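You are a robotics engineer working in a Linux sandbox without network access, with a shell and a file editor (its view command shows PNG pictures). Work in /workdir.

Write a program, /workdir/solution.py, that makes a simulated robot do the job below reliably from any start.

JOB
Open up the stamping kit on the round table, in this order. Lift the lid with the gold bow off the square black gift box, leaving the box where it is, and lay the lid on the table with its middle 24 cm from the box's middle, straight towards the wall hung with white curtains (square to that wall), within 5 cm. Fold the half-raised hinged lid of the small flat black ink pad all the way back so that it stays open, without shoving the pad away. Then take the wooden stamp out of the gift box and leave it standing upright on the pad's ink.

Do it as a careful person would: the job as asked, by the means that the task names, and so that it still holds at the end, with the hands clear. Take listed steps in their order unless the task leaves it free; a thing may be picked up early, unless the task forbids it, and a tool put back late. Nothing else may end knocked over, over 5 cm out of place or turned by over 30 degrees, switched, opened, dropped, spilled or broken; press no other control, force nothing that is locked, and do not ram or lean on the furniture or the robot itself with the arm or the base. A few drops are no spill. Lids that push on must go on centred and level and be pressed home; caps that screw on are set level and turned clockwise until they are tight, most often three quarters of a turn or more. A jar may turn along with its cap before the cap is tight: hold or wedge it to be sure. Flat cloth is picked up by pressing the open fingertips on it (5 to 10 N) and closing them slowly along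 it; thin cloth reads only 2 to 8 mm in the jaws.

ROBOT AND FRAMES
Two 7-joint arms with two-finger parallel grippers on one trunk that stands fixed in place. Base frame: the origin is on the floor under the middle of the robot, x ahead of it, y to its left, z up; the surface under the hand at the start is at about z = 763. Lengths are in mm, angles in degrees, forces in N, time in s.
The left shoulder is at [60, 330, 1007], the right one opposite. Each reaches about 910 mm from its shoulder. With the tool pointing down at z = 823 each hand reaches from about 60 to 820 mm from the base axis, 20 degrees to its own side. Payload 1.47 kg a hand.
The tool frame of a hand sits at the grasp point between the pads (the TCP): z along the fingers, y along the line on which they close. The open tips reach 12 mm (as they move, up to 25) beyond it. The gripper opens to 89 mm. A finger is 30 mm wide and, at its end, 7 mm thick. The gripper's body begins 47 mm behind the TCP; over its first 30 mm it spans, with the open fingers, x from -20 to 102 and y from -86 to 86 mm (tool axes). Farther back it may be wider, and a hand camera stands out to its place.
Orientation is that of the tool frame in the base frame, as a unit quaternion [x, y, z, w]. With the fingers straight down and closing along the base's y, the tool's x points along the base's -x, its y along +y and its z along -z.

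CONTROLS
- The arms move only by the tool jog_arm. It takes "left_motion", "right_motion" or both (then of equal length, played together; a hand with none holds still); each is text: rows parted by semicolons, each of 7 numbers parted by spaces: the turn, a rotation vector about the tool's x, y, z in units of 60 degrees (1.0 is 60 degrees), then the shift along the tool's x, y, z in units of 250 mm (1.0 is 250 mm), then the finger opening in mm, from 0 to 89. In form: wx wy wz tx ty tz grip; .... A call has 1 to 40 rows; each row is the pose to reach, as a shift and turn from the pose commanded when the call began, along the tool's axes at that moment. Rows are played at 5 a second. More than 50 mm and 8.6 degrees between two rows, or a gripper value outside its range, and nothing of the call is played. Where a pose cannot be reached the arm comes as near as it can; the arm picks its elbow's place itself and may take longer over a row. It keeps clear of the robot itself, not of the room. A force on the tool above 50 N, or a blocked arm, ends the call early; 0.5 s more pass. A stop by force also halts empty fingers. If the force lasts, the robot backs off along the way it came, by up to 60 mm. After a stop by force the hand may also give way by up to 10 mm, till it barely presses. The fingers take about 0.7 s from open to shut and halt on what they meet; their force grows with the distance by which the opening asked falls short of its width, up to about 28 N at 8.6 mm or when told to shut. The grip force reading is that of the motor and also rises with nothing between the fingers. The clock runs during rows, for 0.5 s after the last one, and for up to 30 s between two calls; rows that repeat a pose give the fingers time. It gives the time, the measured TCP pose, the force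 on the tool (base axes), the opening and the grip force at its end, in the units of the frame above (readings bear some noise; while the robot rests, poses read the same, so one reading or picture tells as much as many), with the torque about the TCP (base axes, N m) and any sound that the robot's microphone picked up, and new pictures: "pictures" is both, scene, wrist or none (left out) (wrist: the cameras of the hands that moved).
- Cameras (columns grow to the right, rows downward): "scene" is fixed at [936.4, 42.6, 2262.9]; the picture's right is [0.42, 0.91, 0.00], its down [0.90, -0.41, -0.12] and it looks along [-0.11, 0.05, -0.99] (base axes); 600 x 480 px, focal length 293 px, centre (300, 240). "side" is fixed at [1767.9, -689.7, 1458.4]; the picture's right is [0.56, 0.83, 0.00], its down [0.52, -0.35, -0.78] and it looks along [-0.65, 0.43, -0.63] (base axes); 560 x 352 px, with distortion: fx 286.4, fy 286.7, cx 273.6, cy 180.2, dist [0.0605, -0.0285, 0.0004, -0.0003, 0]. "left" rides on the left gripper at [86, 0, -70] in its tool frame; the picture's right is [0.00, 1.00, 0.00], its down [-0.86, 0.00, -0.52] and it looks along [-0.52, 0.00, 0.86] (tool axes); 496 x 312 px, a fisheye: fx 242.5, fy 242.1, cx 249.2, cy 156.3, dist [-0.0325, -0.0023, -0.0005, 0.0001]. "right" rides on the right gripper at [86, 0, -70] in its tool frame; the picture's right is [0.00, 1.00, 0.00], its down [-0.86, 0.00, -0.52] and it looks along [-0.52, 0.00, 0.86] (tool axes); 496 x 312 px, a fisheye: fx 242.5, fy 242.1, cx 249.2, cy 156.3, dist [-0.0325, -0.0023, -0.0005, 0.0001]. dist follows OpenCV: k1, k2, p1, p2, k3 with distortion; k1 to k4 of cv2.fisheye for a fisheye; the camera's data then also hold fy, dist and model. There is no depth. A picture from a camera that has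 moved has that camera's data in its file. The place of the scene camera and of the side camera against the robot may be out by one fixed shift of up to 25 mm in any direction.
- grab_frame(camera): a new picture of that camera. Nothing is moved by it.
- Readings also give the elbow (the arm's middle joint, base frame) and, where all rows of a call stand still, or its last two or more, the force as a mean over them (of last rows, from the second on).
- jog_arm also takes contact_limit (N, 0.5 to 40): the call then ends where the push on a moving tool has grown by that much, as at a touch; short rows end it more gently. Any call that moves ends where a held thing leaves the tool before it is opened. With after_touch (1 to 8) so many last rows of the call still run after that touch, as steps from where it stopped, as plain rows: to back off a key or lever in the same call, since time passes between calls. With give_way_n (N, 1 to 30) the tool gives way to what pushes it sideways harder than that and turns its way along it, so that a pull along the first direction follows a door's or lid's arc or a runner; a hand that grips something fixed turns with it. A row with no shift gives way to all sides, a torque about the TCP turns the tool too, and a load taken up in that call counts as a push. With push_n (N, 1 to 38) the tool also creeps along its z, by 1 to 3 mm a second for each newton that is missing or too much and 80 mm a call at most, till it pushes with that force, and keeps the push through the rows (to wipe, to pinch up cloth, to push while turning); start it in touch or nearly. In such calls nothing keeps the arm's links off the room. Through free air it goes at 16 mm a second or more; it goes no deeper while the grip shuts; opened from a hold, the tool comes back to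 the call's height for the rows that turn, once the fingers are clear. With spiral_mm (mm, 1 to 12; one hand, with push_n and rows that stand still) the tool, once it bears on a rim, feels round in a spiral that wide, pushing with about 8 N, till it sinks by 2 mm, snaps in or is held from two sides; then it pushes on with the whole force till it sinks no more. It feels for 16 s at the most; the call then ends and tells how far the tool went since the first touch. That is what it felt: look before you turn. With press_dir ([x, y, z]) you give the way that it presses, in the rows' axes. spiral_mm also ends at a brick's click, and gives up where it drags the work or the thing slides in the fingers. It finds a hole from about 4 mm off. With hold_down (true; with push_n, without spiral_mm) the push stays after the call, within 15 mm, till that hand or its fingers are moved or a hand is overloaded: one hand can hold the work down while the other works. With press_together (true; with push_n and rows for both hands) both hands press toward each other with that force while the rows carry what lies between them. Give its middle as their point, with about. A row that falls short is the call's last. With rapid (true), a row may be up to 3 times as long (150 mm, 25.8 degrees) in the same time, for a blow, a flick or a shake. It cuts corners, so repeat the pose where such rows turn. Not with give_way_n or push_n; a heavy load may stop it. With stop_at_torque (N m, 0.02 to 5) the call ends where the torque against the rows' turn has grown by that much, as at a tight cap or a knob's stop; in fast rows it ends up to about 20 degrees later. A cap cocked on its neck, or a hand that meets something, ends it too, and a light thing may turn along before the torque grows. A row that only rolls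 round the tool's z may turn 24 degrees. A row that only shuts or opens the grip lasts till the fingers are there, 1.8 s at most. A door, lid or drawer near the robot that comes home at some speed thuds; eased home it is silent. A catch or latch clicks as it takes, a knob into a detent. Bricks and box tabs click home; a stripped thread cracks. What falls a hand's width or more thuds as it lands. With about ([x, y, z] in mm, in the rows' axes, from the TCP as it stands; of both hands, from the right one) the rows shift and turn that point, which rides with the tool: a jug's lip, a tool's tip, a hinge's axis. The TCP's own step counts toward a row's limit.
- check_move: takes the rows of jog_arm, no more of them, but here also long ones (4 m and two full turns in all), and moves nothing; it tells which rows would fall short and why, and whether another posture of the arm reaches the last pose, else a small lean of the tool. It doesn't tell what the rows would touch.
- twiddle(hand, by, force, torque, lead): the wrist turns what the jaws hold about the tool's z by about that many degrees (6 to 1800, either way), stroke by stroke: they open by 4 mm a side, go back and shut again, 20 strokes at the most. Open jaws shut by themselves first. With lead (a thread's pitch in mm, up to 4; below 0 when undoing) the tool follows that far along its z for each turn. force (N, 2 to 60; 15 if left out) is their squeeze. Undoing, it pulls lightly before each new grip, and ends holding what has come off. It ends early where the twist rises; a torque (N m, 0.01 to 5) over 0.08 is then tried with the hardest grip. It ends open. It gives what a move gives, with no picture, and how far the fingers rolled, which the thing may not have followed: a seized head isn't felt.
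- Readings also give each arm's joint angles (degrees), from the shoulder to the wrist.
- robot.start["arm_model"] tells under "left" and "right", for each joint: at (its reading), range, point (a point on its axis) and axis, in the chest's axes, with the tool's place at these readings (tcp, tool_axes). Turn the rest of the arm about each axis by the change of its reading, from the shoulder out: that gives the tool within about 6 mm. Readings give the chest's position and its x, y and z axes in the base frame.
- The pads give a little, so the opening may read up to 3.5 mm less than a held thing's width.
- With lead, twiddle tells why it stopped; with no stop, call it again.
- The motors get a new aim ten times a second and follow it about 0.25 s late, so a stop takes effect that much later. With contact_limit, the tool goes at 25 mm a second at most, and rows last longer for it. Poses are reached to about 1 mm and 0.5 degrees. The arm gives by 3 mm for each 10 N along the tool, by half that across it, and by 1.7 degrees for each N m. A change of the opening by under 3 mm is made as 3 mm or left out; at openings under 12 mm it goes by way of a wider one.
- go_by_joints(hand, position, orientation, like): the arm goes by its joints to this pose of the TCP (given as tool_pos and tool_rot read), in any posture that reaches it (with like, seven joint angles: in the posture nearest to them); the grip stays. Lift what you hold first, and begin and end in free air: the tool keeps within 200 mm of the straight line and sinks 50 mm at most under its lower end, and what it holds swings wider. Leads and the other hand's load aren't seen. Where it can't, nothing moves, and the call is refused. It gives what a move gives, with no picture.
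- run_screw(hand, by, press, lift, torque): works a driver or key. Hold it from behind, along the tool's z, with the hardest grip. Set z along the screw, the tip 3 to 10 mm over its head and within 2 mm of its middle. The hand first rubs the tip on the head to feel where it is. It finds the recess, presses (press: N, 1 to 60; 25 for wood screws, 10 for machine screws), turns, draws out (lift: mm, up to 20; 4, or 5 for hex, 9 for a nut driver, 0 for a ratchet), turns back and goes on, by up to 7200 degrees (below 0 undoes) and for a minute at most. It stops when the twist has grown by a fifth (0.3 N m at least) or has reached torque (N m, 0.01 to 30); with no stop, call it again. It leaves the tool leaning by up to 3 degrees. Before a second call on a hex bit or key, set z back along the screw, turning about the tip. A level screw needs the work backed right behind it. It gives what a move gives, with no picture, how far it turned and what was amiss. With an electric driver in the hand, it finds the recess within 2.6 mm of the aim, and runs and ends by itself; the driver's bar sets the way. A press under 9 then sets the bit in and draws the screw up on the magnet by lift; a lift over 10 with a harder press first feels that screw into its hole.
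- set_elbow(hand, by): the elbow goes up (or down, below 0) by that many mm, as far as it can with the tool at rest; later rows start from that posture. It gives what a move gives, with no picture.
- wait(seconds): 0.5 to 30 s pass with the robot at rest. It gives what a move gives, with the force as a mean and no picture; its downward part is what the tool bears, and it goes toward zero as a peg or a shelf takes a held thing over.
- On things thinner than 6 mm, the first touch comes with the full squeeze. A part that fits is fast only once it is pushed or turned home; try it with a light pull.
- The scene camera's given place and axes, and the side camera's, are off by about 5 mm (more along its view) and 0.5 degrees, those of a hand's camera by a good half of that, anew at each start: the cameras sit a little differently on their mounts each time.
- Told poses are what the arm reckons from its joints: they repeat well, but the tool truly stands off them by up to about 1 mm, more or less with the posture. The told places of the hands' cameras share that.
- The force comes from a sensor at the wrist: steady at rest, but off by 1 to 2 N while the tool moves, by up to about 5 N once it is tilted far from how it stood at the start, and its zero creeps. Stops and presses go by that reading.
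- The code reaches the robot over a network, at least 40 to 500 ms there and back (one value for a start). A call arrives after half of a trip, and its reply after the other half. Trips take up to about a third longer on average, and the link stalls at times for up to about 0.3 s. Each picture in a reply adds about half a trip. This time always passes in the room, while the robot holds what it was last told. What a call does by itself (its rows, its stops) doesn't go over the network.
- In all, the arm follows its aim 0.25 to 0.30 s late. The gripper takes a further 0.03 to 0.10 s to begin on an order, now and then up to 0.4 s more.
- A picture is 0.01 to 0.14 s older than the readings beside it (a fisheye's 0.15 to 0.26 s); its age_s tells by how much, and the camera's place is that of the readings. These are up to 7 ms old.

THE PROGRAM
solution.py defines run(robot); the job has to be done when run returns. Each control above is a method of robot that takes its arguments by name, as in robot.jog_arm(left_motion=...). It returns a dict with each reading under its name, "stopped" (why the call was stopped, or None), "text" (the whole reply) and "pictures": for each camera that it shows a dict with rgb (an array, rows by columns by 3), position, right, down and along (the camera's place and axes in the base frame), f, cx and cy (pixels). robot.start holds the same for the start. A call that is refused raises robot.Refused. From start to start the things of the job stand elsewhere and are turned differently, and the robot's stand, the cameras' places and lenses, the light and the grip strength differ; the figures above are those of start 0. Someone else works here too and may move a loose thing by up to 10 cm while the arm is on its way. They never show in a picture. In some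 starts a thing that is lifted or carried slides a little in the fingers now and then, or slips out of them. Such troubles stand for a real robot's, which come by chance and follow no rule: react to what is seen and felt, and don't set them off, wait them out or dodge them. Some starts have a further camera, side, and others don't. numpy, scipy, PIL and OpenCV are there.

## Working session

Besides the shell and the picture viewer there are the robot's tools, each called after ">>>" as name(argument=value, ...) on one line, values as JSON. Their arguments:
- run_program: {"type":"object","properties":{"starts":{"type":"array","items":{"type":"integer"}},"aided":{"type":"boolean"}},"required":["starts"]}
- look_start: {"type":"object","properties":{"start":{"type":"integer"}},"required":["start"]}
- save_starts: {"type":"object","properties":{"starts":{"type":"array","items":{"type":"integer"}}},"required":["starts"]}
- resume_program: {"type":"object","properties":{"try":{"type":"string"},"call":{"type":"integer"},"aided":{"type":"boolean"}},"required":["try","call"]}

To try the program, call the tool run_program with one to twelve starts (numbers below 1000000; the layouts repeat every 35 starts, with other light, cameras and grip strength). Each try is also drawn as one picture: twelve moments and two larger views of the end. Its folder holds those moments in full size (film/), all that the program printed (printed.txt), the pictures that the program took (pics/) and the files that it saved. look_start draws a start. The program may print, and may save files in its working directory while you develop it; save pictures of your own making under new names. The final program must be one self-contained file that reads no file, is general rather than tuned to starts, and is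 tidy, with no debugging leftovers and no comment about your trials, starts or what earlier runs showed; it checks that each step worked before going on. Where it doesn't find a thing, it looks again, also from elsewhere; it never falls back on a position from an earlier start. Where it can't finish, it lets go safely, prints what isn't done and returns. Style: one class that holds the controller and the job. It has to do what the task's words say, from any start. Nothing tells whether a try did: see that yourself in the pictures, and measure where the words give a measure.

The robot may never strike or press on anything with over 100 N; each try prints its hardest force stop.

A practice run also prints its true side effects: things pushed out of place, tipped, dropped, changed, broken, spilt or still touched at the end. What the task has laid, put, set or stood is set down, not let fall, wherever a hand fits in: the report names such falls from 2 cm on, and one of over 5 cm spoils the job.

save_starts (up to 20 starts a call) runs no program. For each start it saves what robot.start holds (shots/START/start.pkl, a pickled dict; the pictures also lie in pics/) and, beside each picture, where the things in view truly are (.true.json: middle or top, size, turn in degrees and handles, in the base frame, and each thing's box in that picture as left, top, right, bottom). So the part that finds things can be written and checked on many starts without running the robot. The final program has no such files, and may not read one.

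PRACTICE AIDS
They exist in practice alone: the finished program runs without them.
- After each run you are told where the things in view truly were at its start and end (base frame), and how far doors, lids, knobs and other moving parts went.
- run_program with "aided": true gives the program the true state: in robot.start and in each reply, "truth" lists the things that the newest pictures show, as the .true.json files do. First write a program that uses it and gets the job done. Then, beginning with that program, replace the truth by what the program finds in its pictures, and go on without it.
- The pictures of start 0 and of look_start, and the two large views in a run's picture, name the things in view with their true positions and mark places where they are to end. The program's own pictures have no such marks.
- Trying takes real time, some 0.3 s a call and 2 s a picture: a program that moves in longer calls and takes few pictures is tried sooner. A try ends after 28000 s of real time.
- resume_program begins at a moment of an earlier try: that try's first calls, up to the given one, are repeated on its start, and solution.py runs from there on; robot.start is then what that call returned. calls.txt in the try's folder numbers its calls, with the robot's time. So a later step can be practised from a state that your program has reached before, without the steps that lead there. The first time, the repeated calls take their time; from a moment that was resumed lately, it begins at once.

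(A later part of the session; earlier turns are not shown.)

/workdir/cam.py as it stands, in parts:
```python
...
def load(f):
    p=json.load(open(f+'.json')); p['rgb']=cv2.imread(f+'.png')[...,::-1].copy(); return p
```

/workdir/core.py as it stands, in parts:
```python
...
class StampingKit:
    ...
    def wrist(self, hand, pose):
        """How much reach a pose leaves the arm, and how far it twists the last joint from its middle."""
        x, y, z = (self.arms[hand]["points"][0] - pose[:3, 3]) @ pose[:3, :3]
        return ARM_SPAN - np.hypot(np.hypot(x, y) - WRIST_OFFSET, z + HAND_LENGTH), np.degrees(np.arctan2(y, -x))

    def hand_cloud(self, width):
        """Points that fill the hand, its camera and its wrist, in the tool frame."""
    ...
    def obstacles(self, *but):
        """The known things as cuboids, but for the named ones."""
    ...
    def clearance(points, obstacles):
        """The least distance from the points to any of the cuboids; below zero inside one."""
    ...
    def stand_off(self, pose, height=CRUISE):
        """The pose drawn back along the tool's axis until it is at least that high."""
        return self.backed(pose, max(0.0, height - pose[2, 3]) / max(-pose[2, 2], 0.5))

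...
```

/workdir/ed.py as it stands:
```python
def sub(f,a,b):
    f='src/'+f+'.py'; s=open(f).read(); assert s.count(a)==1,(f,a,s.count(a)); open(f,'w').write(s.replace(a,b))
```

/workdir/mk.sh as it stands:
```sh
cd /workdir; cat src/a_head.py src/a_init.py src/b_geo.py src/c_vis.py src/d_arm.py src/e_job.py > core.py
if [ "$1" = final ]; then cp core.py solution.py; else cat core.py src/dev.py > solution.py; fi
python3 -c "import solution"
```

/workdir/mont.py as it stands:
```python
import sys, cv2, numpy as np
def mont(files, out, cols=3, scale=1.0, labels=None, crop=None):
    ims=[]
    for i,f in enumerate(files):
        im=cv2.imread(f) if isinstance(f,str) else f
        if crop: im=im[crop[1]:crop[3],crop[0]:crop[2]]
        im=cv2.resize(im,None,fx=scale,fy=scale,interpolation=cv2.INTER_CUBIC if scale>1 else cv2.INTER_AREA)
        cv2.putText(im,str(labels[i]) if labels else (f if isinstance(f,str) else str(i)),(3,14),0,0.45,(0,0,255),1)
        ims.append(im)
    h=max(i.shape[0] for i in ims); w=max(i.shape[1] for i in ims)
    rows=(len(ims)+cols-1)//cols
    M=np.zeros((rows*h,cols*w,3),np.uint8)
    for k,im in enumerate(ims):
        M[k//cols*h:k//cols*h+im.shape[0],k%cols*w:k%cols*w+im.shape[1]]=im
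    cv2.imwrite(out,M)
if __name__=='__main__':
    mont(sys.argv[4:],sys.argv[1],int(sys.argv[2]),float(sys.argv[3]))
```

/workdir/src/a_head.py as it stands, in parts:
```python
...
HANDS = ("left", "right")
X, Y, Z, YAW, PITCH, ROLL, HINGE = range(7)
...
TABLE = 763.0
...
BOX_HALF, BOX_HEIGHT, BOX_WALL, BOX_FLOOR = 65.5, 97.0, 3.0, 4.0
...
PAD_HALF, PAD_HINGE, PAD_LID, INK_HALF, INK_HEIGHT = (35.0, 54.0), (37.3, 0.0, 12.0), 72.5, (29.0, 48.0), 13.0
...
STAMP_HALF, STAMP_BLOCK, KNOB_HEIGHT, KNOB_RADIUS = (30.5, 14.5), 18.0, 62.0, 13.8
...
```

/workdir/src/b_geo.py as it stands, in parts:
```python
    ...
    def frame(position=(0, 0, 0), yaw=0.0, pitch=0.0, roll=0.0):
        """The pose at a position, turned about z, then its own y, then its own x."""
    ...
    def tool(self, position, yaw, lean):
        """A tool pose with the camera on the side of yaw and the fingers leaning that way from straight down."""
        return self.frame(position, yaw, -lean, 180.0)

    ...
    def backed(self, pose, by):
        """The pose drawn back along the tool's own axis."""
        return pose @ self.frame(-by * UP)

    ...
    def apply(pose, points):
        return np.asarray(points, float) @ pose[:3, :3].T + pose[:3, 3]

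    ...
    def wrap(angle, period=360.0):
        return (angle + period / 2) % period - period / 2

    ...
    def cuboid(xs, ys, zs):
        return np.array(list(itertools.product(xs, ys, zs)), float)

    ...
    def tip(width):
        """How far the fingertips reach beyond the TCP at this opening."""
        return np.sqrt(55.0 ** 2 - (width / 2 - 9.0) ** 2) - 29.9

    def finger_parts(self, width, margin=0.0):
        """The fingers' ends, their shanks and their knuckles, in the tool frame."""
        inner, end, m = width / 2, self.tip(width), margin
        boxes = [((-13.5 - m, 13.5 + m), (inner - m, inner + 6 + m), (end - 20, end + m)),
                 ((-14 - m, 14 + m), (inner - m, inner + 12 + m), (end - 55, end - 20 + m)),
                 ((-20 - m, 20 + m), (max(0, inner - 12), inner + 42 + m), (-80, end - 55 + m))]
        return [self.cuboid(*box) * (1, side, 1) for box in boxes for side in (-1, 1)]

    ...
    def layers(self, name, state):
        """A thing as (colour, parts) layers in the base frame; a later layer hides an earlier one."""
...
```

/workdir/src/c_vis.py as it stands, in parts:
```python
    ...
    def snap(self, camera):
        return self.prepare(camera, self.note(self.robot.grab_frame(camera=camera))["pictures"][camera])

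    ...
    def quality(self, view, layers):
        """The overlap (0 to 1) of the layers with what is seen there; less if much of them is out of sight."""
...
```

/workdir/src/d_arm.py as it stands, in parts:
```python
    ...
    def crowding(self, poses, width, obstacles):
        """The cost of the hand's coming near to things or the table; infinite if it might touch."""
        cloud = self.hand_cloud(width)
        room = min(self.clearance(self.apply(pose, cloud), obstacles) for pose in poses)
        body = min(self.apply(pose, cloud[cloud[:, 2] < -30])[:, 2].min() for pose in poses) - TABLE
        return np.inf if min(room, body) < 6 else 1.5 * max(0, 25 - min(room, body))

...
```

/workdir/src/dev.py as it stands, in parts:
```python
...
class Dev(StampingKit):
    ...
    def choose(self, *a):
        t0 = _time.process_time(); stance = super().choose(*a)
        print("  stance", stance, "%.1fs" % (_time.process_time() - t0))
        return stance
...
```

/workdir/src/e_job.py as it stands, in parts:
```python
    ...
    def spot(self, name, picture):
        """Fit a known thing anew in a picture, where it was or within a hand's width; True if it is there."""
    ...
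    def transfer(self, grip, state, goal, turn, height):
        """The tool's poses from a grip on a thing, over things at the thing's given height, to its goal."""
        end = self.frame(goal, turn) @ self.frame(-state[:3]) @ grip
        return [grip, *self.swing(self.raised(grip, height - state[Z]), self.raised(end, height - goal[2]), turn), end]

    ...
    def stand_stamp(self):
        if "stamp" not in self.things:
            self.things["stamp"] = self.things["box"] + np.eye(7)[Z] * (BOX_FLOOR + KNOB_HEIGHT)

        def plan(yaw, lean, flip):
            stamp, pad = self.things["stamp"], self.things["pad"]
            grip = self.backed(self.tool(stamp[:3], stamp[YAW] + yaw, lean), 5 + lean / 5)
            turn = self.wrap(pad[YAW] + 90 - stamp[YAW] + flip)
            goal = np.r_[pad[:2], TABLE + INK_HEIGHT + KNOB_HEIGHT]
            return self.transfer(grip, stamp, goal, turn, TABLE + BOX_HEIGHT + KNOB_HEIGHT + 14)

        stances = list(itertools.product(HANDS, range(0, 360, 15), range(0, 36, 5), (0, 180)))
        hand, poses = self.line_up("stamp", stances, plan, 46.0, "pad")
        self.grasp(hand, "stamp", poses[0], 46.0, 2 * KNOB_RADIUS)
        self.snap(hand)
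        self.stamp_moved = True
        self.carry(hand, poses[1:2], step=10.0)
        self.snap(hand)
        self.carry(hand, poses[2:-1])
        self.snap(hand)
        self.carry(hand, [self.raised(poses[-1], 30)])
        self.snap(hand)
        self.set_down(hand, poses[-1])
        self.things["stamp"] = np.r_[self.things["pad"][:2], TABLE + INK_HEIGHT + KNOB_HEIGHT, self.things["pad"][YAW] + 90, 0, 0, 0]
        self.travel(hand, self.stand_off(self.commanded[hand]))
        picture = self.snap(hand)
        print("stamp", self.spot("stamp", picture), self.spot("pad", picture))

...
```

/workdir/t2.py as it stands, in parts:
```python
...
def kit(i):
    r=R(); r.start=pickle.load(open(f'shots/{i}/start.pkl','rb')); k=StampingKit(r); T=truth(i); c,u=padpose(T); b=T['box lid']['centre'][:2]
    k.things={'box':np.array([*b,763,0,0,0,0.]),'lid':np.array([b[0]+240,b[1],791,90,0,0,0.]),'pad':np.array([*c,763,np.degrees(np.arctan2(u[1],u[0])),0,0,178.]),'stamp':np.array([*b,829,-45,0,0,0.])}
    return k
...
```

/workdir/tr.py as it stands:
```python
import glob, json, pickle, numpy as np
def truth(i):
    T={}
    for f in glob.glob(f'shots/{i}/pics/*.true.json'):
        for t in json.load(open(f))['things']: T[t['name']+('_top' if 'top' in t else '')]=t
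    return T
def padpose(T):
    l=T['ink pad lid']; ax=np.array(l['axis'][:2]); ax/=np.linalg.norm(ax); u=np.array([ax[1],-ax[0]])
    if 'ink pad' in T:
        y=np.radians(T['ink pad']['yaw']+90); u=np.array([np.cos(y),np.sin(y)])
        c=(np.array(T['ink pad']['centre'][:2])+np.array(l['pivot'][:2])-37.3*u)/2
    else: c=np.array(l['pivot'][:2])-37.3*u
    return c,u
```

View /workdir/v/a.png

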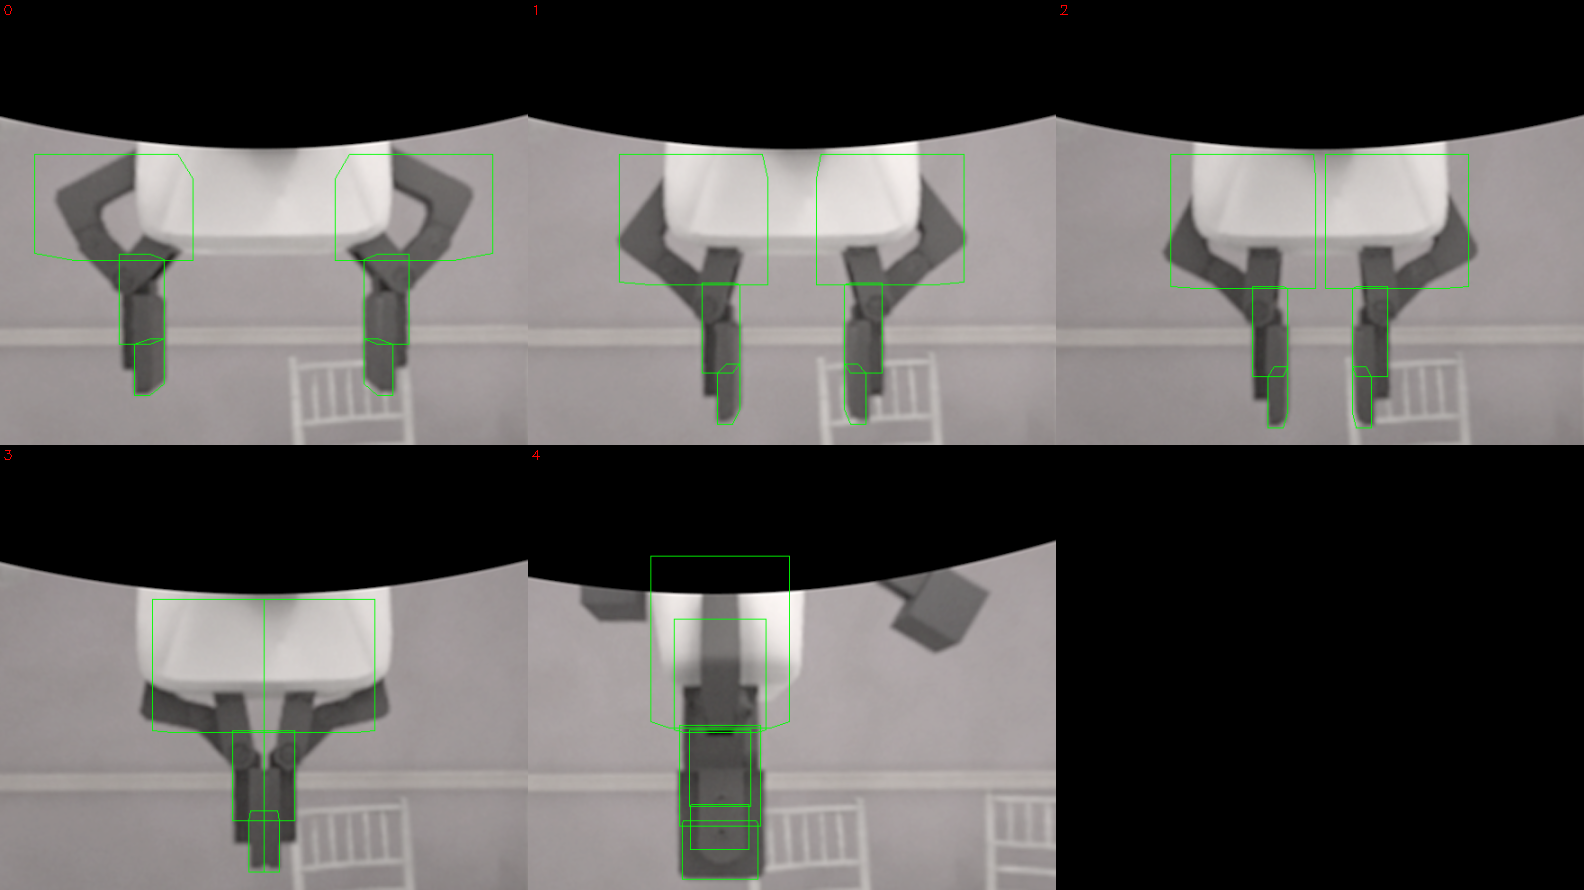

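```bash
cd /workdir; python3 - <<'EOF'
from ed import sub
sub('b_geo','''        """The fingers' ends, their shanks and their knuckles, in the tool frame."""
        inner, end, m = width / 2, self.tip(width), margin
        boxes = [((-13.5 - m, 13.5 + m), (inner - m, inner + 6 + m), (end - 20, end + m)),
                 ((-14 - m, 14 + m), (inner - m, inner + 12 + m), (end - 55, end - 20 + m)),
                 ((-20 - m, 20 + m), (max(0, inner - 12), inner + 42 + m), (-80, end - 55 + m))]
        return [self.cuboid(*box) * (1, side, 1) for box in boxes for side in (-1, 1)]
''','''        """The fingers' ends, their shanks and their links, in the tool frame."""
        inner, end, m = width / 2, self.tip(width), margin
        links = np.vstack([self.cuboid((-14 - m, 14 + m), (inner - 3 - m, inner + 14 + m), (end - 40 + m,)),
                           self.cuboid((-8 - m, 8 + m), (inner - 12, inner + 50 + m), (end - 66 + m, -80))])
        parts = [self.cuboid((-13.5 - m, 13.5 + m), (inner - m, inner + 6 + m), (end - 20, end + m)),
                 self.cuboid((-14 - m, 14 + m), (inner - m, inner + 12 + m), (end - 55, end - 16 + m)), links]
        return [part * (1, side, 1) for part in parts for side in (-1, 1)]
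''')
sub('d_arm','''        """Points that fill the hand, its camera and its wrist, in the tool frame."""
        if width not in self.hand_clouds:
            body = [self.cuboid((20, 102), (-40, 40), (-100, -47)), self.cuboid((-38, 38), (-55, 55), (-150, -77)),
                    self.cuboid((-45, 45), (-45, 45), (-230, -150))]
            self.hand_clouds[width] = np.vstack([
                self.cuboid(*[np.linspace(low, high, 2 + int((high - low) / pitch))
                              for low, high in zip(part.min(axis=0), part.max(axis=0))])
                for parts, pitch in ((self.finger_parts(width), 10), (body, 18)) for part in parts])
        return self.hand_clouds[width]
''','''        """Points all over the fingers, the hand, its camera and its wrist, in the tool frame."""
        if width not in self.hand_clouds:
            palm = np.vstack([self.cuboid((-21, 21), (-50, 50), (-47,)), self.cuboid((-38, 38), (-55, 55), (-150,))])
            parts = [*self.finger_parts(width, 1.5), palm, self.cuboid((30, 110), (-25, 25), (-105, -62)),
                     self.cuboid((-45, 45), (-45, 45), (-230, -150))]
            points = np.vstack([np.linspace(first, second, 14)
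                                for part in parts for first, second in itertools.combinations(part, 2)])
            self.hand_clouds[width] = points[np.unique(points // 7, axis=0, return_index=True)[1]]
        return self.hand_clouds[width]
''')
sub('dev','''        if reply.get("stopped"):
''','''        if reply.get("stopped") and "as much as was asked" in reply["stopped"]:
            print("    [%.0fs] touch" % reply["t"], [(reply[h + "_tool_pos"][2], reply[h + "_width"]) for h in HANDS if h not in self.parked])
        elif reply.get("stopped"):
''')
sub('dev','''        print("  [%.0fs] #%d spot" % (self.reading["t"], picture["n"]), name, found, self.things[name], "q%.2f" % self.quality(v, self.layers(name, self.things[name])), "truth", t.get("centre"), t.get("yaw"), t.get("tilt"), self.truth.get("ink pad lid", {}).get("now") if name == "pad" else "")
''','''        q = self.quality(v, self.layers(name, self.things[name])); e = self.things[name][:2] - t.get("centre", [0, 0])[:2]
        self.say(not found or np.linalg.norm(e) > 4, "  [%.0fs] #%d spot" % (self.reading["t"], picture["n"]), name, found, self.things[name], "q%.2f" % q, "truth", t.get("centre"), t.get("yaw"), t.get("tilt"), self.truth.get("ink pad lid", {}).get("now") if name == "pad" else "")
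''')
sub('dev','''    def note(self, reply):''','''    def say(self, loud, *a):
        if loud: print(*a)
        print(*a, file=open("log.txt", "a"))
    def note(self, reply):''')
sub('dev','print("  stance", stance,','self.say(0, "  stance", stance,')
sub('dev','print("    [%.0fs] touch"','self.say(0, "    [%.0fs] touch"')
sub('dev','if opening == 0: print("  grip"','if opening == 0: self.say(0, "  grip"')
sub('dev','print("end", d.things,','d.say(0, "end", d.things,')
sub('dev','("box lid", "rubber stamp")) and','()) and')
sub('e_job','print("lid", self.spot("lid", picture), self.spot("box", picture))','self.spot("lid", picture)')
sub('e_job','print("pad", self.spot("pad", self.snap(hand)))','self.spot("pad", self.snap(hand))')
sub('e_job','print("stamp", self.spot("stamp", picture), self.spot("pad", picture))','self.spot("stamp", picture), self.spot("pad", picture)')
sub('e_job','5 + lean / 5)','4 + lean / 5)')
EOF
sh mk.sh; cat > t4.py <<'EOF'
from t2 import *
import time
for i in range(35):
  self=kit(i)
  def plan(yaw, lean, flip):
    stamp, pad = self.things["stamp"], self.things["pad"]
    grip = self.backed(self.tool(stamp[:3], stamp[YAW] + yaw, lean), 4 + lean / 5)
    turn = self.wrap(pad[YAW] + 90 - stamp[YAW] + flip)
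    goal = np.r_[pad[:2], TABLE + INK_HEIGHT + KNOB_HEIGHT]
    return self.transfer(grip, stamp, goal, turn, TABLE + BOX_HEIGHT + KNOB_HEIGHT + 14)
  ob=self.obstacles('stamp','pad'); t0=time.time(); cl=self.hand_cloud(46.)
  try:
    st=self.choose(list(itertools.product(HANDS, range(0, 360, 15), range(0, 36, 5), (0, 180))),plan,46.,ob); P=plan(*st[1:])
    print(i,st,len(cl),np.array([self.wrist(st[0],p) for p in [self.stand_off(P[0]),P[0],P[1],P[-2],P[-1]]]).T.round().tolist(),[round(self.clearance(self.apply(p,cl),ob)) for p in [P[0],P[-1]]],'%.1f'%(time.time()-t0))
  except RuntimeError as e: print(i,e)
EOF
python3 t4.py
```

```text
0 ('left', 0, 0, 180) 1672 [[168.0, 212.0, 182.0, 207.0, 237.0], [20.0, 20.0, 20.0, 31.0, 31.0]] [11, 71] 2.8
1 ('right', 90, 10, 0) 1672 [[76.0, 84.0, 63.0, 142.0, 166.0], [-4.0, -4.0, -4.0, 17.0, 18.0]] [8, 87] 1.4
2 ('right', 90, 10, 180) 1672 [[44.0, 50.0, 30.0, 158.0, 183.0], [-1.0, -1.0, -1.0, 45.0, 46.0]] [8, 363] 0.8
3 ('left', 0, 0, 0) 1672 [[168.0, 212.0, 182.0, 195.0, 224.0], [20.0, 20.0, 20.0, -22.0, -22.0]] [11, 59] 2.7
4 ('right', 90, 10, 0) 1672 [[76.0, 83.0, 63.0, 141.0, 164.0], [-4.0, -4.0, -4.0, 11.0, 11.0]] [8, 264] 0.9
5 ('right', 180, 0, 0) 1672 [[41.0, 76.0, 53.0, 44.0, 65.0], [-91.0, -91.0, -91.0, -5.0, -5.0]] [11, 129] 1.3
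6 ('right', 90, 5, 180) 1672 [[76.0, 98.0, 75.0, 157.0, 183.0], [-1.0, -1.0, -1.0, -35.0, -35.0]] [10, 287] 1.0
7 ('right', 90, 5, 0) 1672 [[71.0, 93.0, 71.0, 122.0, 146.0], [-7.0, -7.0, -7.0, -19.0, -19.0]] [10, 65] 1.5
8 ('right', 165, 5, 0) 1672 [[49.0, 81.0, 58.0, 49.0, 70.0], [-77.0, -77.0, -76.0, 22.0, 22.0]] [6, 59] 2.0
9 ('right', 90, 10, 0) 1672 [[76.0, 84.0, 63.0, 184.0, 212.0], [3.0, 3.0, 2.0, -83.0, -85.0]] [8, 259] 1.5
10 no hand can get there safely
11 ('right', 90, 10, 180) 1672 [[77.0, 84.0, 64.0, 135.0, 160.0], [3.0, 3.0, 2.0, -74.0, -76.0]] [8, 169] 1.6
12 ('right', 90, 5, 0) 1672 [[75.0, 98.0, 75.0, 113.0, 136.0], [-1.0, -1.0, -1.0, 14.0, 14.0]] [10, 158] 1.4
13 ('left', 0, 0, 180) 1672 [[126.0, 167.0, 140.0, 85.0, 108.0], [23.0, 23.0, 23.0, 33.0, 33.0]] [11, 164] 2.2
14 ('left', 0, 10, 0) 1672 [[231.0, 254.0, 224.0, 46.0, 65.0], [22.0, 22.0, 21.0, -15.0, -16.0]] [8, 49] 1.6
15 ('right', 90, 5, 0) 1672 [[71.0, 93.0, 71.0, 56.0, 77.0], [-7.0, -7.0, -7.0, 82.0, 83.0]] [10, 190] 1.2
16 ('left', 0, 0, 180) 1672 [[184.0, 231.0, 199.0, 166.0, 193.0], [26.0, 26.0, 26.0, -31.0, -31.0]] [11, 91] 2.5
17 ('left', 0, 0, 0) 1672 [[184.0, 230.0, 199.0, 146.0, 172.0], [26.0, 26.0, 26.0, -39.0, -39.0]] [11, 45] 2.6
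18 ('right', 90, 10, 180) 1672 [[76.0, 83.0, 63.0, 156.0, 180.0], [-4.0, -4.0, -4.0, -47.0, -49.0]] [8, 136] 1.3
19 ('left', 0, 0, 0) 1672 [[107.0, 146.0, 120.0, 118.0, 143.0], [18.0, 18.0, 18.0, 29.0, 29.0]] [11, 72] 2.6
20 ('left', 0, 0, 180) 1672 [[168.0, 212.0, 182.0, 100.0, 124.0], [20.0, 20.0, 20.0, -6.0, -6.0]] [11, 81] 2.8
21 ('left', 0, 0, 180) 1672 [[168.0, 212.0, 182.0, 63.0, 85.0], [20.0, 20.0, 20.0, 19.0, 19.0]] [11, 55] 2.5
22 ('right', 90, 5, 180) 1672 [[75.0, 98.0, 75.0, 201.0, 229.0], [-1.0, -1.0, -1.0, -3.0, -3.0]] [10, 244] 1.3
23 ('left', 90, 0, 180) 1672 [[184.0, 231.0, 199.0, 114.0, 138.0], [-64.0, -64.0, -64.0, 5.0, 5.0]] [11, 90] 2.6
24 ('left', 270, 0, 180) 1672 [[168.0, 212.0, 182.0, 177.0, 205.0], [110.0, 110.0, 110.0, -37.0, -37.0]] [11, 22] 2.9
25 ('left', 270, 0, 180) 1672 [[168.0, 212.0, 182.0, 119.0, 143.0], [110.0, 110.0, 110.0, 7.0, 7.0]] [11, 97] 2.9
26 ('left', 0, 0, 0) 1672 [[184.0, 231.0, 199.0, 227.0, 259.0], [26.0, 26.0, 26.0, 33.0, 33.0]] [11, 61] 2.5
27 ('right', 90, 5, 0) 1672 [[76.0, 98.0, 75.0, 126.0, 151.0], [-1.0, -1.0, -1.0, -82.0, -83.0]] [10, 128] 1.8
28 ('right', 0, 10, 0) 1672 [[43.0, 75.0, 53.0, 54.0, 74.0], [86.0, 86.0, 84.0, -24.0, -25.0]] [8, 98] 1.0
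29 ('left', 0, 5, 180) 1672 [[214.0, 251.0, 219.0, 64.0, 86.0], [27.0, 27.0, 26.0, 19.0, 20.0]] [10, 175] 2.0
30 ('left', 270, 0, 0) 1672 [[126.0, 167.0, 139.0, 117.0, 142.0], [113.0, 113.0, 113.0, 23.0, 23.0]] [11, 51] 2.5
31 ('right', 90, 10, 180) 1672 [[77.0, 84.0, 64.0, 35.0, 55.0], [3.0, 3.0, 2.0, -41.0, -42.0]] [8, 192] 0.7
32 ('right', 90, 5, 0) 1672 [[76.0, 98.0, 75.0, 116.0, 140.0], [-1.0, -1.0, -1.0, 33.0, 33.0]] [10, 62] 2.2
33 ('left', 0, 0, 0) 1672 [[168.0, 212.0, 182.0, 112.0, 136.0], [20.0, 20.0, 20.0, 35.0, 35.0]] [11, 156] 2.9
34 ('right', 90, 5, 180) 1672 [[75.0, 98.0, 75.0, 56.0, 77.0], [-1.0, -1.0, -1.0, 29.0, 29.0]] [10, 229] 1.0
```

```bash
cd /workdir; sed -i 's/plan, 46.0, "pad"/plan, 42.0, "pad"/; s/poses\[0\], 46.0, 2/poses[0], 42.0, 2/' src/e_job.py; sed -i 's/min(room, body) < 6/min(room, body) < 4/' src/d_arm.py; sh mk.sh; sed -i 's/46\./42./g; s/for i in range(35)/for i in (10,)/' t4.py; python3 t4.py; python3 -c "
from t2 import *
print(kit(10).things)"
```

```text
10 ('right', 45, 20, 0) 1676 [[142.0, 138.0, 118.0, 50.0, 66.0], [44.0, 44.0, 41.0, -16.0, -16.0]] [5, 110] 0.5
{'box': array([570.,  70., 763.,   0.,   0.,   0.,   0.]), 'lid': array([810.,  70., 791.,  90.,   0.,   0.,   0.]), 'pad': array([ 771.1, -138.1,  763. , -105.7,    0. ,    0. ,  178. ]), 'stamp': array([570.,  70., 829., -45.,   0.,   0.,   0.])}
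```

>>> run_program(starts=[1,2,4,5,6,7,9,10,11,12], aided=true)

```text
start 1: the program ran to its end; ended at 99 s after 52 calls; force stops 0; side effects: none; picture: runs/009_start1/film.png
truly, at the start (base frame, mm): box lid middle [570.0, 120.0, 860.0], turned -90.0 degrees; far round table top [1101.0, 118.0, 763.0], turned -90.0 degrees; ink pad lid middle [575.0, -106.0, 813.0], turned to 70.0 degrees (shut 0.0, open 178.0); ink pad top [609.0, -102.0, 776.0], turned 96.0 degrees; gift box middle [570.0, 120.0, 811.0], turned -90.0 degrees; ink pad middle [609.0, -102.0, 771.0], turned 96.0 degrees
truly, at the end (base frame, mm): box lid middle [807.0, 118.0, 789.0], turned 1.0 degrees; far round table top [1101.0, 118.0, 763.0], turned -90.0 degrees; ink pad lid middle [534.0, -110.0, 766.0], turned to 178.0 degrees (shut 0.0, open 178.0); rubber stamp middle [611.0, -102.0, 815.0], turned -76.0 degrees; ink pad top [608.0, -102.0, 776.0], turned 96.0 degrees
truly, parts that move: ink pad lid turns from 0 (shut) to 178 (open) degrees: 70 at the start, 70 to 178 on the way, 178 at the end

start 2: the program ran to its end; ended at 98 s after 47 calls; force stops 0; side effects: stamp tipped; picture: runs/009_start2/film.png
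truly, at the start (base frame, mm): box lid middle [570.0, 170.0, 860.0], turned -90.0 degrees; far round table top [1101.0, 168.0, 763.0], turned -90.0 degrees; ink pad lid middle [651.0, -347.0, 813.0], turned to 70.0 degrees (shut 0.0, open 178.0); ink pad top [626.0, -324.0, 776.0], turned -133.0 degrees; ink pad middle [626.0, -324.0, 771.0], turned -133.0 degrees; gift box middle [570.0, 170.0, 811.0], turned -90.0 degrees
truly, at the end (base frame, mm): box lid middle [806.0, 166.0, 789.0], turned 1.0 degrees; far round table top [1101.0, 168.0, 763.0], turned -90.0 degrees; ink pad lid middle [681.0, -375.0, 766.0], turned to 178.0 degrees (shut 0.0, open 178.0); rubber stamp middle [456.0, 100.0, 777.0], turned -56.0 degrees; ink pad top [626.0, -324.0, 776.0], turned -133.0 degrees; ink pad middle [626.0, -324.0, 771.0], turned -133.0 degrees; gift box middle [571.0, 169.0, 811.0], turned -90.0 degrees
truly, parts that move: ink pad lid turns from 0 (shut) to 178 (open) degrees: 70 at the start, 70 to 178 on the way, 178 at the end
    [91s] stopped: stopped in row 18 (right hand): the held thing left the tool; the commanded pose is now the measured one [[360.0, 429.0, 1046.8], [594.5, -66.9, 942.5]] [88.8, 0.0]
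TROUBLE the right hand was stopped: stopped in row 18 (right hand): the held thing left the tool; the commanded pose is now the measured one

start 4: the program ran to its end; ended at 96 s after 57 calls; force stops 0; side effects: none; picture: runs/009_start4/film.png
truly, at the start (base frame, mm): box lid middle [570.0, 120.0, 860.0], turned -90.0 degrees; far round table top [1101.0, 118.0, 763.0], turned -90.0 degrees; ink pad lid middle [621.0, -280.0, 813.0], turned to 70.0 degrees (shut 0.0, open 178.0); ink pad top [655.0, -284.0, 776.0], turned 84.0 degrees; gift box middle [570.0, 120.0, 811.0], turned -90.0 degrees; ink pad middle [655.0, -284.0, 771.0], turned 84.0 degrees
truly, at the end (base frame, mm): box lid middle [810.0, 119.0, 789.0], turned 1.0 degrees; far round table top [1101.0, 118.0, 763.0], turned -90.0 degrees; ink pad lid middle [581.0, -276.0, 766.0], turned to 178.0 degrees (shut 0.0, open 178.0); rubber stamp middle [654.0, -283.0, 815.0], turned -96.0 degrees; ink pad top [655.0, -284.0, 776.0], turned 84.0 degrees; ink pad middle [655.0, -284.0, 771.0], turned 84.0 degrees; gift box middle [570.0, 120.0, 811.0], turned -90.0 degrees
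truly, parts that move: ink pad lid turns from 0 (shut) to 178 (open) degrees: 70 at the start, 70 to 178 on the way, 178 at the end

start 5: the program ran to its end; ended at 102 s after 55 calls; force stops 0; side effects: none; picture: runs/009_start5/film.png
truly, at the start (base frame, mm): box lid middle [520.0, 120.0, 860.0], turned -90.0 degrees; far round table top [1051.0, 118.0, 763.0], turned -90.0 degrees; ink pad lid middle [666.0, -93.0, 813.0], turned to 70.0 degrees (shut 0.0, open 178.0); ink pad top [680.0, -124.0, 776.0], turned 23.0 degrees; gift box middle [520.0, 120.0, 811.0], turned -90.0 degrees; ink pad middle [680.0, -124.0, 771.0], turned 23.0 degrees
truly, at the end (base frame, mm): box lid middle [759.0, 115.0, 789.0], turned 1.0 degrees; far round table top [1051.0, 118.0, 763.0], turned -90.0 degrees; ink pad lid middle [650.0, -55.0, 766.0], turned to 178.0 degrees (shut 0.0, open 178.0); rubber stamp middle [679.0, -119.0, 815.0], turned -156.0 degrees; ink pad top [680.0, -124.0, 776.0], turned 23.0 degrees; gift box middle [519.0, 120.0, 811.0], turned -90.0 degrees
truly, parts that move: ink pad lid turns from 0 (shut) to 178 (open) degrees: 70 at the start, 70 to 178 on the way, 178 at the end; pointed stand chandelier turns from -35 (shut) to 35 (open) degrees: 0 at the start, 0 to 0 on the way, 0 at the end

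start 6: the program ran to its end; ended at 93 s after 53 calls; force stops 0; side effects: none; picture: runs/009_start6/film.png
truly, at the start (base frame, mm): box lid middle [520.0, 120.0, 860.0], turned -90.0 degrees; far round table top [1051.0, 118.0, 763.0], turned -90.0 degrees; ink pad lid middle [638.0, -274.0, 813.0], turned to 70.0 degrees (shut 0.0, open 178.0); ink pad top [612.0, -295.0, 776.0], turned -52.0 degrees; gift box middle [520.0, 120.0, 811.0], turned -90.0 degrees; ink pad middle [612.0, -295.0, 771.0], turned -52.0 degrees
truly, at the end (base frame, mm): box lid middle [759.0, 119.0, 789.0], turned 1.0 degrees; far round table top [1051.0, 118.0, 763.0], turned -90.0 degrees; ink pad lid middle [671.0, -249.0, 766.0], turned to 178.0 degrees (shut 0.0, open 178.0); rubber stamp middle [614.0, -295.0, 815.0], turned -52.0 degrees; ink pad top [612.0, -295.0, 776.0], turned -52.0 degrees; ink pad middle [612.0, -295.0, 771.0], turned -52.0 degrees; gift box middle [519.0, 120.0, 811.0], turned -89.0 degrees
truly, parts that move: ink pad lid turns from 0 (shut) to 178 (open) degrees: 70 at the start, 70 to 178 on the way, 178 at the end; pointed stand chandelier turns from -35 (shut) to 35 (open) degrees: 0 at the start, 0 to 0 on the way, 0 at the end

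start 7: the program ran to its end; ended at 106 s after 54 calls; force stops 0; side effects: none; picture: runs/009_start7/film.png
truly, at the start (base frame, mm): box lid middle [570.0, 70.0, 860.0], turned -90.0 degrees; far round table top [1101.0, 68.0, 763.0], turned -90.0 degrees; ink pad lid middle [585.0, -136.0, 813.0], turned to 70.0 degrees (shut 0.0, open 178.0); ink pad top [612.0, -114.0, 776.0], turned 130.0 degrees; gift box middle [570.0, 70.0, 811.0], turned -90.0 degrees; ink pad middle [612.0, -114.0, 771.0], turned 130.0 degrees
truly, at the end (base frame, mm): box lid middle [809.0, 68.0, 789.0], turned 1.0 degrees; far round table top [1101.0, 68.0, 763.0], turned -90.0 degrees; ink pad lid middle [554.0, -162.0, 766.0], turned to 178.0 degrees (shut 0.0, open 178.0); rubber stamp middle [613.0, -114.0, 815.0], turned -49.0 degrees; ink pad top [611.0, -115.0, 776.0], turned 130.0 degrees
truly, parts that move: ink pad lid turns from 0 (shut) to 178 (open) degrees: 70 at the start, 70 to 178 on the way, 178 at the end

start 9: the program ran to its end; ended at 99 s after 53 calls; force stops 0; side effects: none; picture: runs/009_start9/film.png
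truly, at the start (base frame, mm): box lid middle [520.0, 170.0, 860.0], turned -90.0 degrees; far round table top [1051.0, 168.0, 763.0], turned -90.0 degrees; ink pad lid middle [563.0, -278.0, 813.0], turned to 70.0 degrees (shut 0.0, open 178.0); ink pad top [563.0, -244.0, 776.0], turned -179.0 degrees; gift box middle [520.0, 170.0, 811.0], turned -90.0 degrees; ink pad middle [563.0, -244.0, 771.0], turned -179.0 degrees
truly, at the end (base frame, mm): box lid middle [760.0, 168.0, 789.0], turned 0.0 degrees; far round table top [1051.0, 168.0, 763.0], turned -90.0 degrees; ink pad lid middle [563.0, -319.0, 766.0], turned to 178.0 degrees (shut 0.0, open 178.0); rubber stamp middle [564.0, -245.0, 815.0], turned 1.0 degrees; ink pad top [563.0, -244.0, 776.0], turned -179.0 degrees; ink pad middle [563.0, -244.0, 771.0], turned -179.0 degrees; gift box middle [520.0, 170.0, 811.0], turned -90.0 degrees
truly, parts that move: ink pad lid turns from 0 (shut) to 178 (open) degrees: 70 at the start, 70 to 178 on the way, 178 at the end; pointed stand chandelier turns from -35 (shut) to 35 (open) degrees: 0 at the start, 0 to 0 on the way, 0 at the end

start 10: the program ran to its end; ended at 103 s after 53 calls; force stops 0; side effects: none; picture: runs/009_start10/film.png
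truly, at the start (base frame, mm): box lid middle [570.0, 70.0, 860.0], turned -90.0 degrees; far round table top [1101.0, 68.0, 763.0], turned -90.0 degrees; ink pad lid middle [762.0, -171.0, 813.0], turned to 70.0 degrees (shut 0.0, open 178.0); ink pad top [771.0, -138.0, 776.0], turned 164.0 degrees
truly, at the end (base frame, mm): box lid middle [810.0, 69.0, 789.0], turned 1.0 degrees; far round table top [1101.0, 68.0, 763.0], turned -90.0 degrees; ink pad lid middle [751.0, -211.0, 766.0], turned to 178.0 degrees (shut 0.0, open 178.0); rubber stamp middle [770.0, -138.0, 815.0], turned -16.0 degrees; ink pad top [771.0, -139.0, 776.0], turned 164.0 degrees
truly, parts that move: ink pad lid turns from 0 (shut) to 178 (open) degrees: 70 at the start, 70 to 178 on the way, 178 at the end

start 11: the program ran to its end; ended at 96 s after 53 calls; force stops 0; side effects: none; picture: runs/009_start11/film.png
truly, at the start (base frame, mm): box lid middle [520.0, 170.0, 860.0], turned -90.0 degrees; far round table top [1051.0, 168.0, 763.0], turned -90.0 degrees; ink pad lid middle [599.0, -114.0, 813.0], turned to 70.0 degrees (shut 0.0, open 178.0); ink pad top [600.0, -148.0, 776.0], turned 1.0 degrees; gift box middle [520.0, 170.0, 811.0], turned -90.0 degrees; ink pad middle [600.0, -148.0, 771.0], turned 1.0 degrees
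truly, at the end (base frame, mm): box lid middle [760.0, 169.0, 789.0], turned 1.0 degrees; far round table top [1051.0, 168.0, 763.0], turned -90.0 degrees; ink pad lid middle [598.0, -73.0, 766.0], turned to 178.0 degrees (shut 0.0, open 178.0); rubber stamp middle [605.0, -151.0, 815.0], turned -5.0 degrees; ink pad top [600.0, -148.0, 776.0], turned 1.0 degrees; gift box middle [519.0, 170.0, 811.0], turned -90.0 degrees
truly, parts that move: ink pad lid turns from 0 (shut) to 178 (open) degrees: 70 at the start, 70 to 178 on the way, 178 at the end; pointed stand chandelier turns from -35 (shut) to 35 (open) degrees: 0 at the start, 0 to 0 on the way, 0 at the end

start 12: the program ran to its end; ended at 94 s after 53 calls; force stops 0; side effects: none; picture: runs/009_start12/film.png
truly, at the start (base frame, mm): box lid middle [520.0, 120.0, 860.0], turned -90.0 degrees; far round table top [1051.0, 118.0, 763.0], turned -90.0 degrees; ink pad lid middle [607.0, -171.0, 813.0], turned to 70.0 degrees (shut 0.0, open 178.0); ink pad top [641.0, -170.0, 776.0], turned 92.0 degrees; gift box middle [520.0, 120.0, 811.0], turned -90.0 degrees; ink pad middle [641.0, -170.0, 771.0], turned 92.0 degrees
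truly, at the end (base frame, mm): box lid middle [759.0, 118.0, 789.0], turned 1.0 degrees; far round table top [1051.0, 118.0, 763.0], turned -90.0 degrees; ink pad lid middle [566.0, -173.0, 766.0], turned to 178.0 degrees (shut 0.0, open 178.0); rubber stamp middle [641.0, -169.0, 815.0], turned -87.0 degrees; ink pad top [641.0, -170.0, 776.0], turned 92.0 degrees; gift box middle [520.0, 120.0, 811.0], turned -90.0 degrees
truly, parts that move: ink pad lid turns from 0 (shut) to 178 (open) degrees: 70 at the start, 70 to 178 on the way, 178 at the end; pointed stand chandelier turns from -35 (shut) to 35 (open) degrees: 0 at the start, 0 to 0 on the way, 0 at the end
```

```bash
cd /workdir; cat runs/009_start2/log.txt; tail -14 runs/009_start2/calls.txt; python3 sv.py 009_start2 8 9 10 11 12 13 14 15 16; python3 - <<'EOF'
import pickle,glob
for r in (2,5,11,1):
  print(r)
  for f in sorted(glob.glob(f'/workdir/runs/009_start{r}/shot*.pkl'))[7:]:
    s=pickle.load(open(f,'rb')); t=s['truth'].get('rubber stamp'); c=s['camera']
    if t: print(' ',f[-7:-4],c,s['reading']['t'],s['reading'][c+'_tool_pos'],s['reading'][c+'_width'],t['centre'],t['yaw'],t['tilt'],t['foot_top_z'])
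EOF
```

```text
  stance ('left', 180, 30, 90) 0.0s
  [9s] #4 spot shut box True [570.4 167.6 862.   -0.1   0.    0.    0. ] q0.91 truth [570.0, 170.0, 860.0] -90.0 0 
  grip left 17.9
    [31s] touch [(834.6, 17.9)]
  [41s] #5 spot lid True [808.8 167.2 791.   90.8   0.    0.    0. ] q0.90 truth [806.0, 166.0, 789.0] 1.0 0 
  stance ('right', 30, 0, -25) 0.1s
  [46s] #6 spot pad True [ 626.4 -322.8  763.   316.8    0.     0.    70. ] q0.95 truth [626.0, -324.0, 771.0] -133.0 0 70.0
  [63s] #7 spot pad True [ 625.2 -322.4  763.   316.9    0.     0.   178. ] q0.96 truth [626.0, -324.0, 771.0] -133.0 0 178.0
  stance ('right', 30, 15, 0) 0.7s
  [66s] #8 spot stamp True [570.5 170.6 829.  -44.2   0.    0.    0. ] q0.83 truth [570.0, 170.0, 805.0] -45.0 0 
  stance ('right', 90, 15, 180) 0.7s
  [70s] #9 spot stamp True [570.5 170.3 829.  135.9   0.    0.    0. ] q0.85 truth [570.0, 170.0, 805.0] -45.0 0 
  stance ('right', 270, 15, 0) 0.7s
  [72s] #10 spot stamp True [570.1 170.6 829.  135.9   0.    0.    0. ] q0.84 truth [570.0, 170.0, 805.0] -45.0 0 
  grip right 27.1
end {'pad': array([ 625.2, -322.4,  763. ,  316.9,    0. ,    0. ,  178. ]), 'lid': array([808.8, 167.2, 791. ,  90.8,   0. ,   0. ,   0. ]), 'box': array([570.4, 167.6, 763. ,  -0.1,   0. ,   0. ,   0. ]), 'stamp': array([570.1, 170.6, 829. , 135.9,   0. ,   0. ,   0. ])} cpu 6
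34 75.1 s jog_arm
35 78.7 s jog_arm
36 80.2 s jog_arm
37 82.0 s jog_arm
38 82.5 s grab_frame
39 86.2 s jog_arm
40 86.6 s grab_frame
41 91.2 s jog_arm
42 91.6 s grab_frame
43 92.3 s grab_frame
44 93.0 s grab_frame
45 94.6 s jog_arm
46 95.0 s grab_frame
47 97.6 s go_by_joints
2
  008 right 66.2 [536.5, 148.6, 974.7] 88.8 [570.0, 170.0, 805.0] -45.0 0 [767.0, 843.0]
  009 right 69.5 [543.7, 142.0, 975.4] 88.8 [570.0, 170.0, 805.0] -45.0 0 [767.0, 843.0]
  010 right 72.5 [543.1, 141.4, 975.2] 88.8 [570.0, 170.0, 805.0] -45.0 0 [767.0, 843.0]
  011 right 82.0 [569.2, 168.6, 836.1] 27.1 [570.0, 170.0, 805.0] -45.0 0 [767.0, 843.0]
  012 right 86.2 [569.1, 168.3, 943.4] 27.1 [570.0, 169.0, 912.0] -45.0 0 [874.0, 950.0]
  013 left 91.2 [360.0, 429.0, 1046.8] 88.8 [456.0, 100.0, 777.0] -56.0 92 [761.0, 793.0]
  014 left 91.2 [360.0, 429.0, 1046.8] 88.8 [456.0, 100.0, 777.0] -56.0 92 [761.0, 793.0]
  015 right 91.2 [594.5, -66.9, 942.5] 0.0 [456.0, 100.0, 777.0] -56.0 92 [761.0, 793.0]
  016 right 94.6 [585.3, -67.2, 975.6] 0.0 [456.0, 100.0, 777.0] -56.0 92 [761.0, 793.0]
5
  008 right 60.3 [511.5, 106.7, 974.8] 88.5 [520.0, 120.0, 805.0] -45.0 0 [767.0, 843.0]
  009 right 64.2 [512.7, 111.1, 975.5] 88.5 [520.0, 120.0, 805.0] -45.0 0 [767.0, 843.0]
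  010 right 67.0 [512.7, 111.1, 975.4] 88.5 [520.0, 120.0, 805.0] -45.0 0 [767.0, 843.0]
  011 right 75.0 [518.5, 122.2, 834.2] 27.2 [518.0, 121.0, 805.0] -45.0 1 [767.0, 843.0]
  012 right 78.3 [518.1, 121.9, 942.1] 27.2 [518.0, 121.0, 913.0] -45.0 1 [874.0, 951.0]
  013 right 85.0 [680.0, -120.2, 939.7] 27.2 [679.0, -120.0, 910.0] -157.0 1 [872.0, 949.0]
  014 right 87.2 [680.4, -119.4, 872.1] 27.2 [679.0, -119.0, 843.0] -157.0 1 [804.0, 881.0]
  015 right 99.2 [672.9, -111.5, 974.9] 88.8 [679.0, -119.0, 815.0] -156.0 0 [777.0, 853.0]
11
  008 right 58.7 [501.0, 151.0, 974.7] 88.9 [520.0, 170.0, 805.0] -45.0 0 [767.0, 843.0]
  009 right 61.7 [500.9, 154.7, 975.5] 88.9 [520.0, 170.0, 805.0] -45.0 0 [767.0, 843.0]
  010 right 69.3 [519.8, 170.8, 835.2] 27.3 [519.0, 170.0, 805.0] -45.0 0 [767.0, 843.0]
  011 right 72.6 [520.4, 170.6, 942.4] 27.3 [519.0, 169.0, 909.0] -51.0 1 [871.0, 948.0]
  012 right 79.1 [601.8, -149.8, 941.5] 27.3 [603.0, -151.0, 909.0] -5.0 3 [869.0, 949.0]
  013 right 81.2 [600.9, -148.4, 872.9] 27.3 [602.0, -150.0, 841.0] -5.0 3 [801.0, 881.0]
  014 right 92.3 [601.3, -171.6, 974.7] 88.9 [605.0, -151.0, 815.0] -5.0 0 [777.0, 853.0]
1
  008 right 61.4 [551.6, 100.5, 975.0] 88.8 [570.0, 120.0, 805.0] -45.0 0 [767.0, 843.0]
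  009 right 64.2 [553.5, 101.2, 975.0] 88.8 [570.0, 120.0, 805.0] -45.0 0 [767.0, 843.0]
  010 right 72.5 [570.6, 117.8, 834.8] 27.1 [571.0, 119.0, 805.0] -45.0 0 [767.0, 843.0]
  011 right 75.9 [570.5, 117.5, 942.3] 27.1 [570.0, 118.0, 913.0] -39.0 1 [874.0, 952.0]
  012 right 81.2 [609.3, -103.7, 941.4] 27.1 [610.0, -103.0, 912.0] -77.0 1 [873.0, 951.0]
  013 right 83.5 [609.7, -103.3, 873.9] 27.1 [610.0, -102.0, 844.0] -77.0 1 [806.0, 883.0]
  014 right 96.4 [586.1, -106.2, 975.1] 88.3 [611.0, -102.0, 815.0] -76.0 0 [777.0, 853.0]
```

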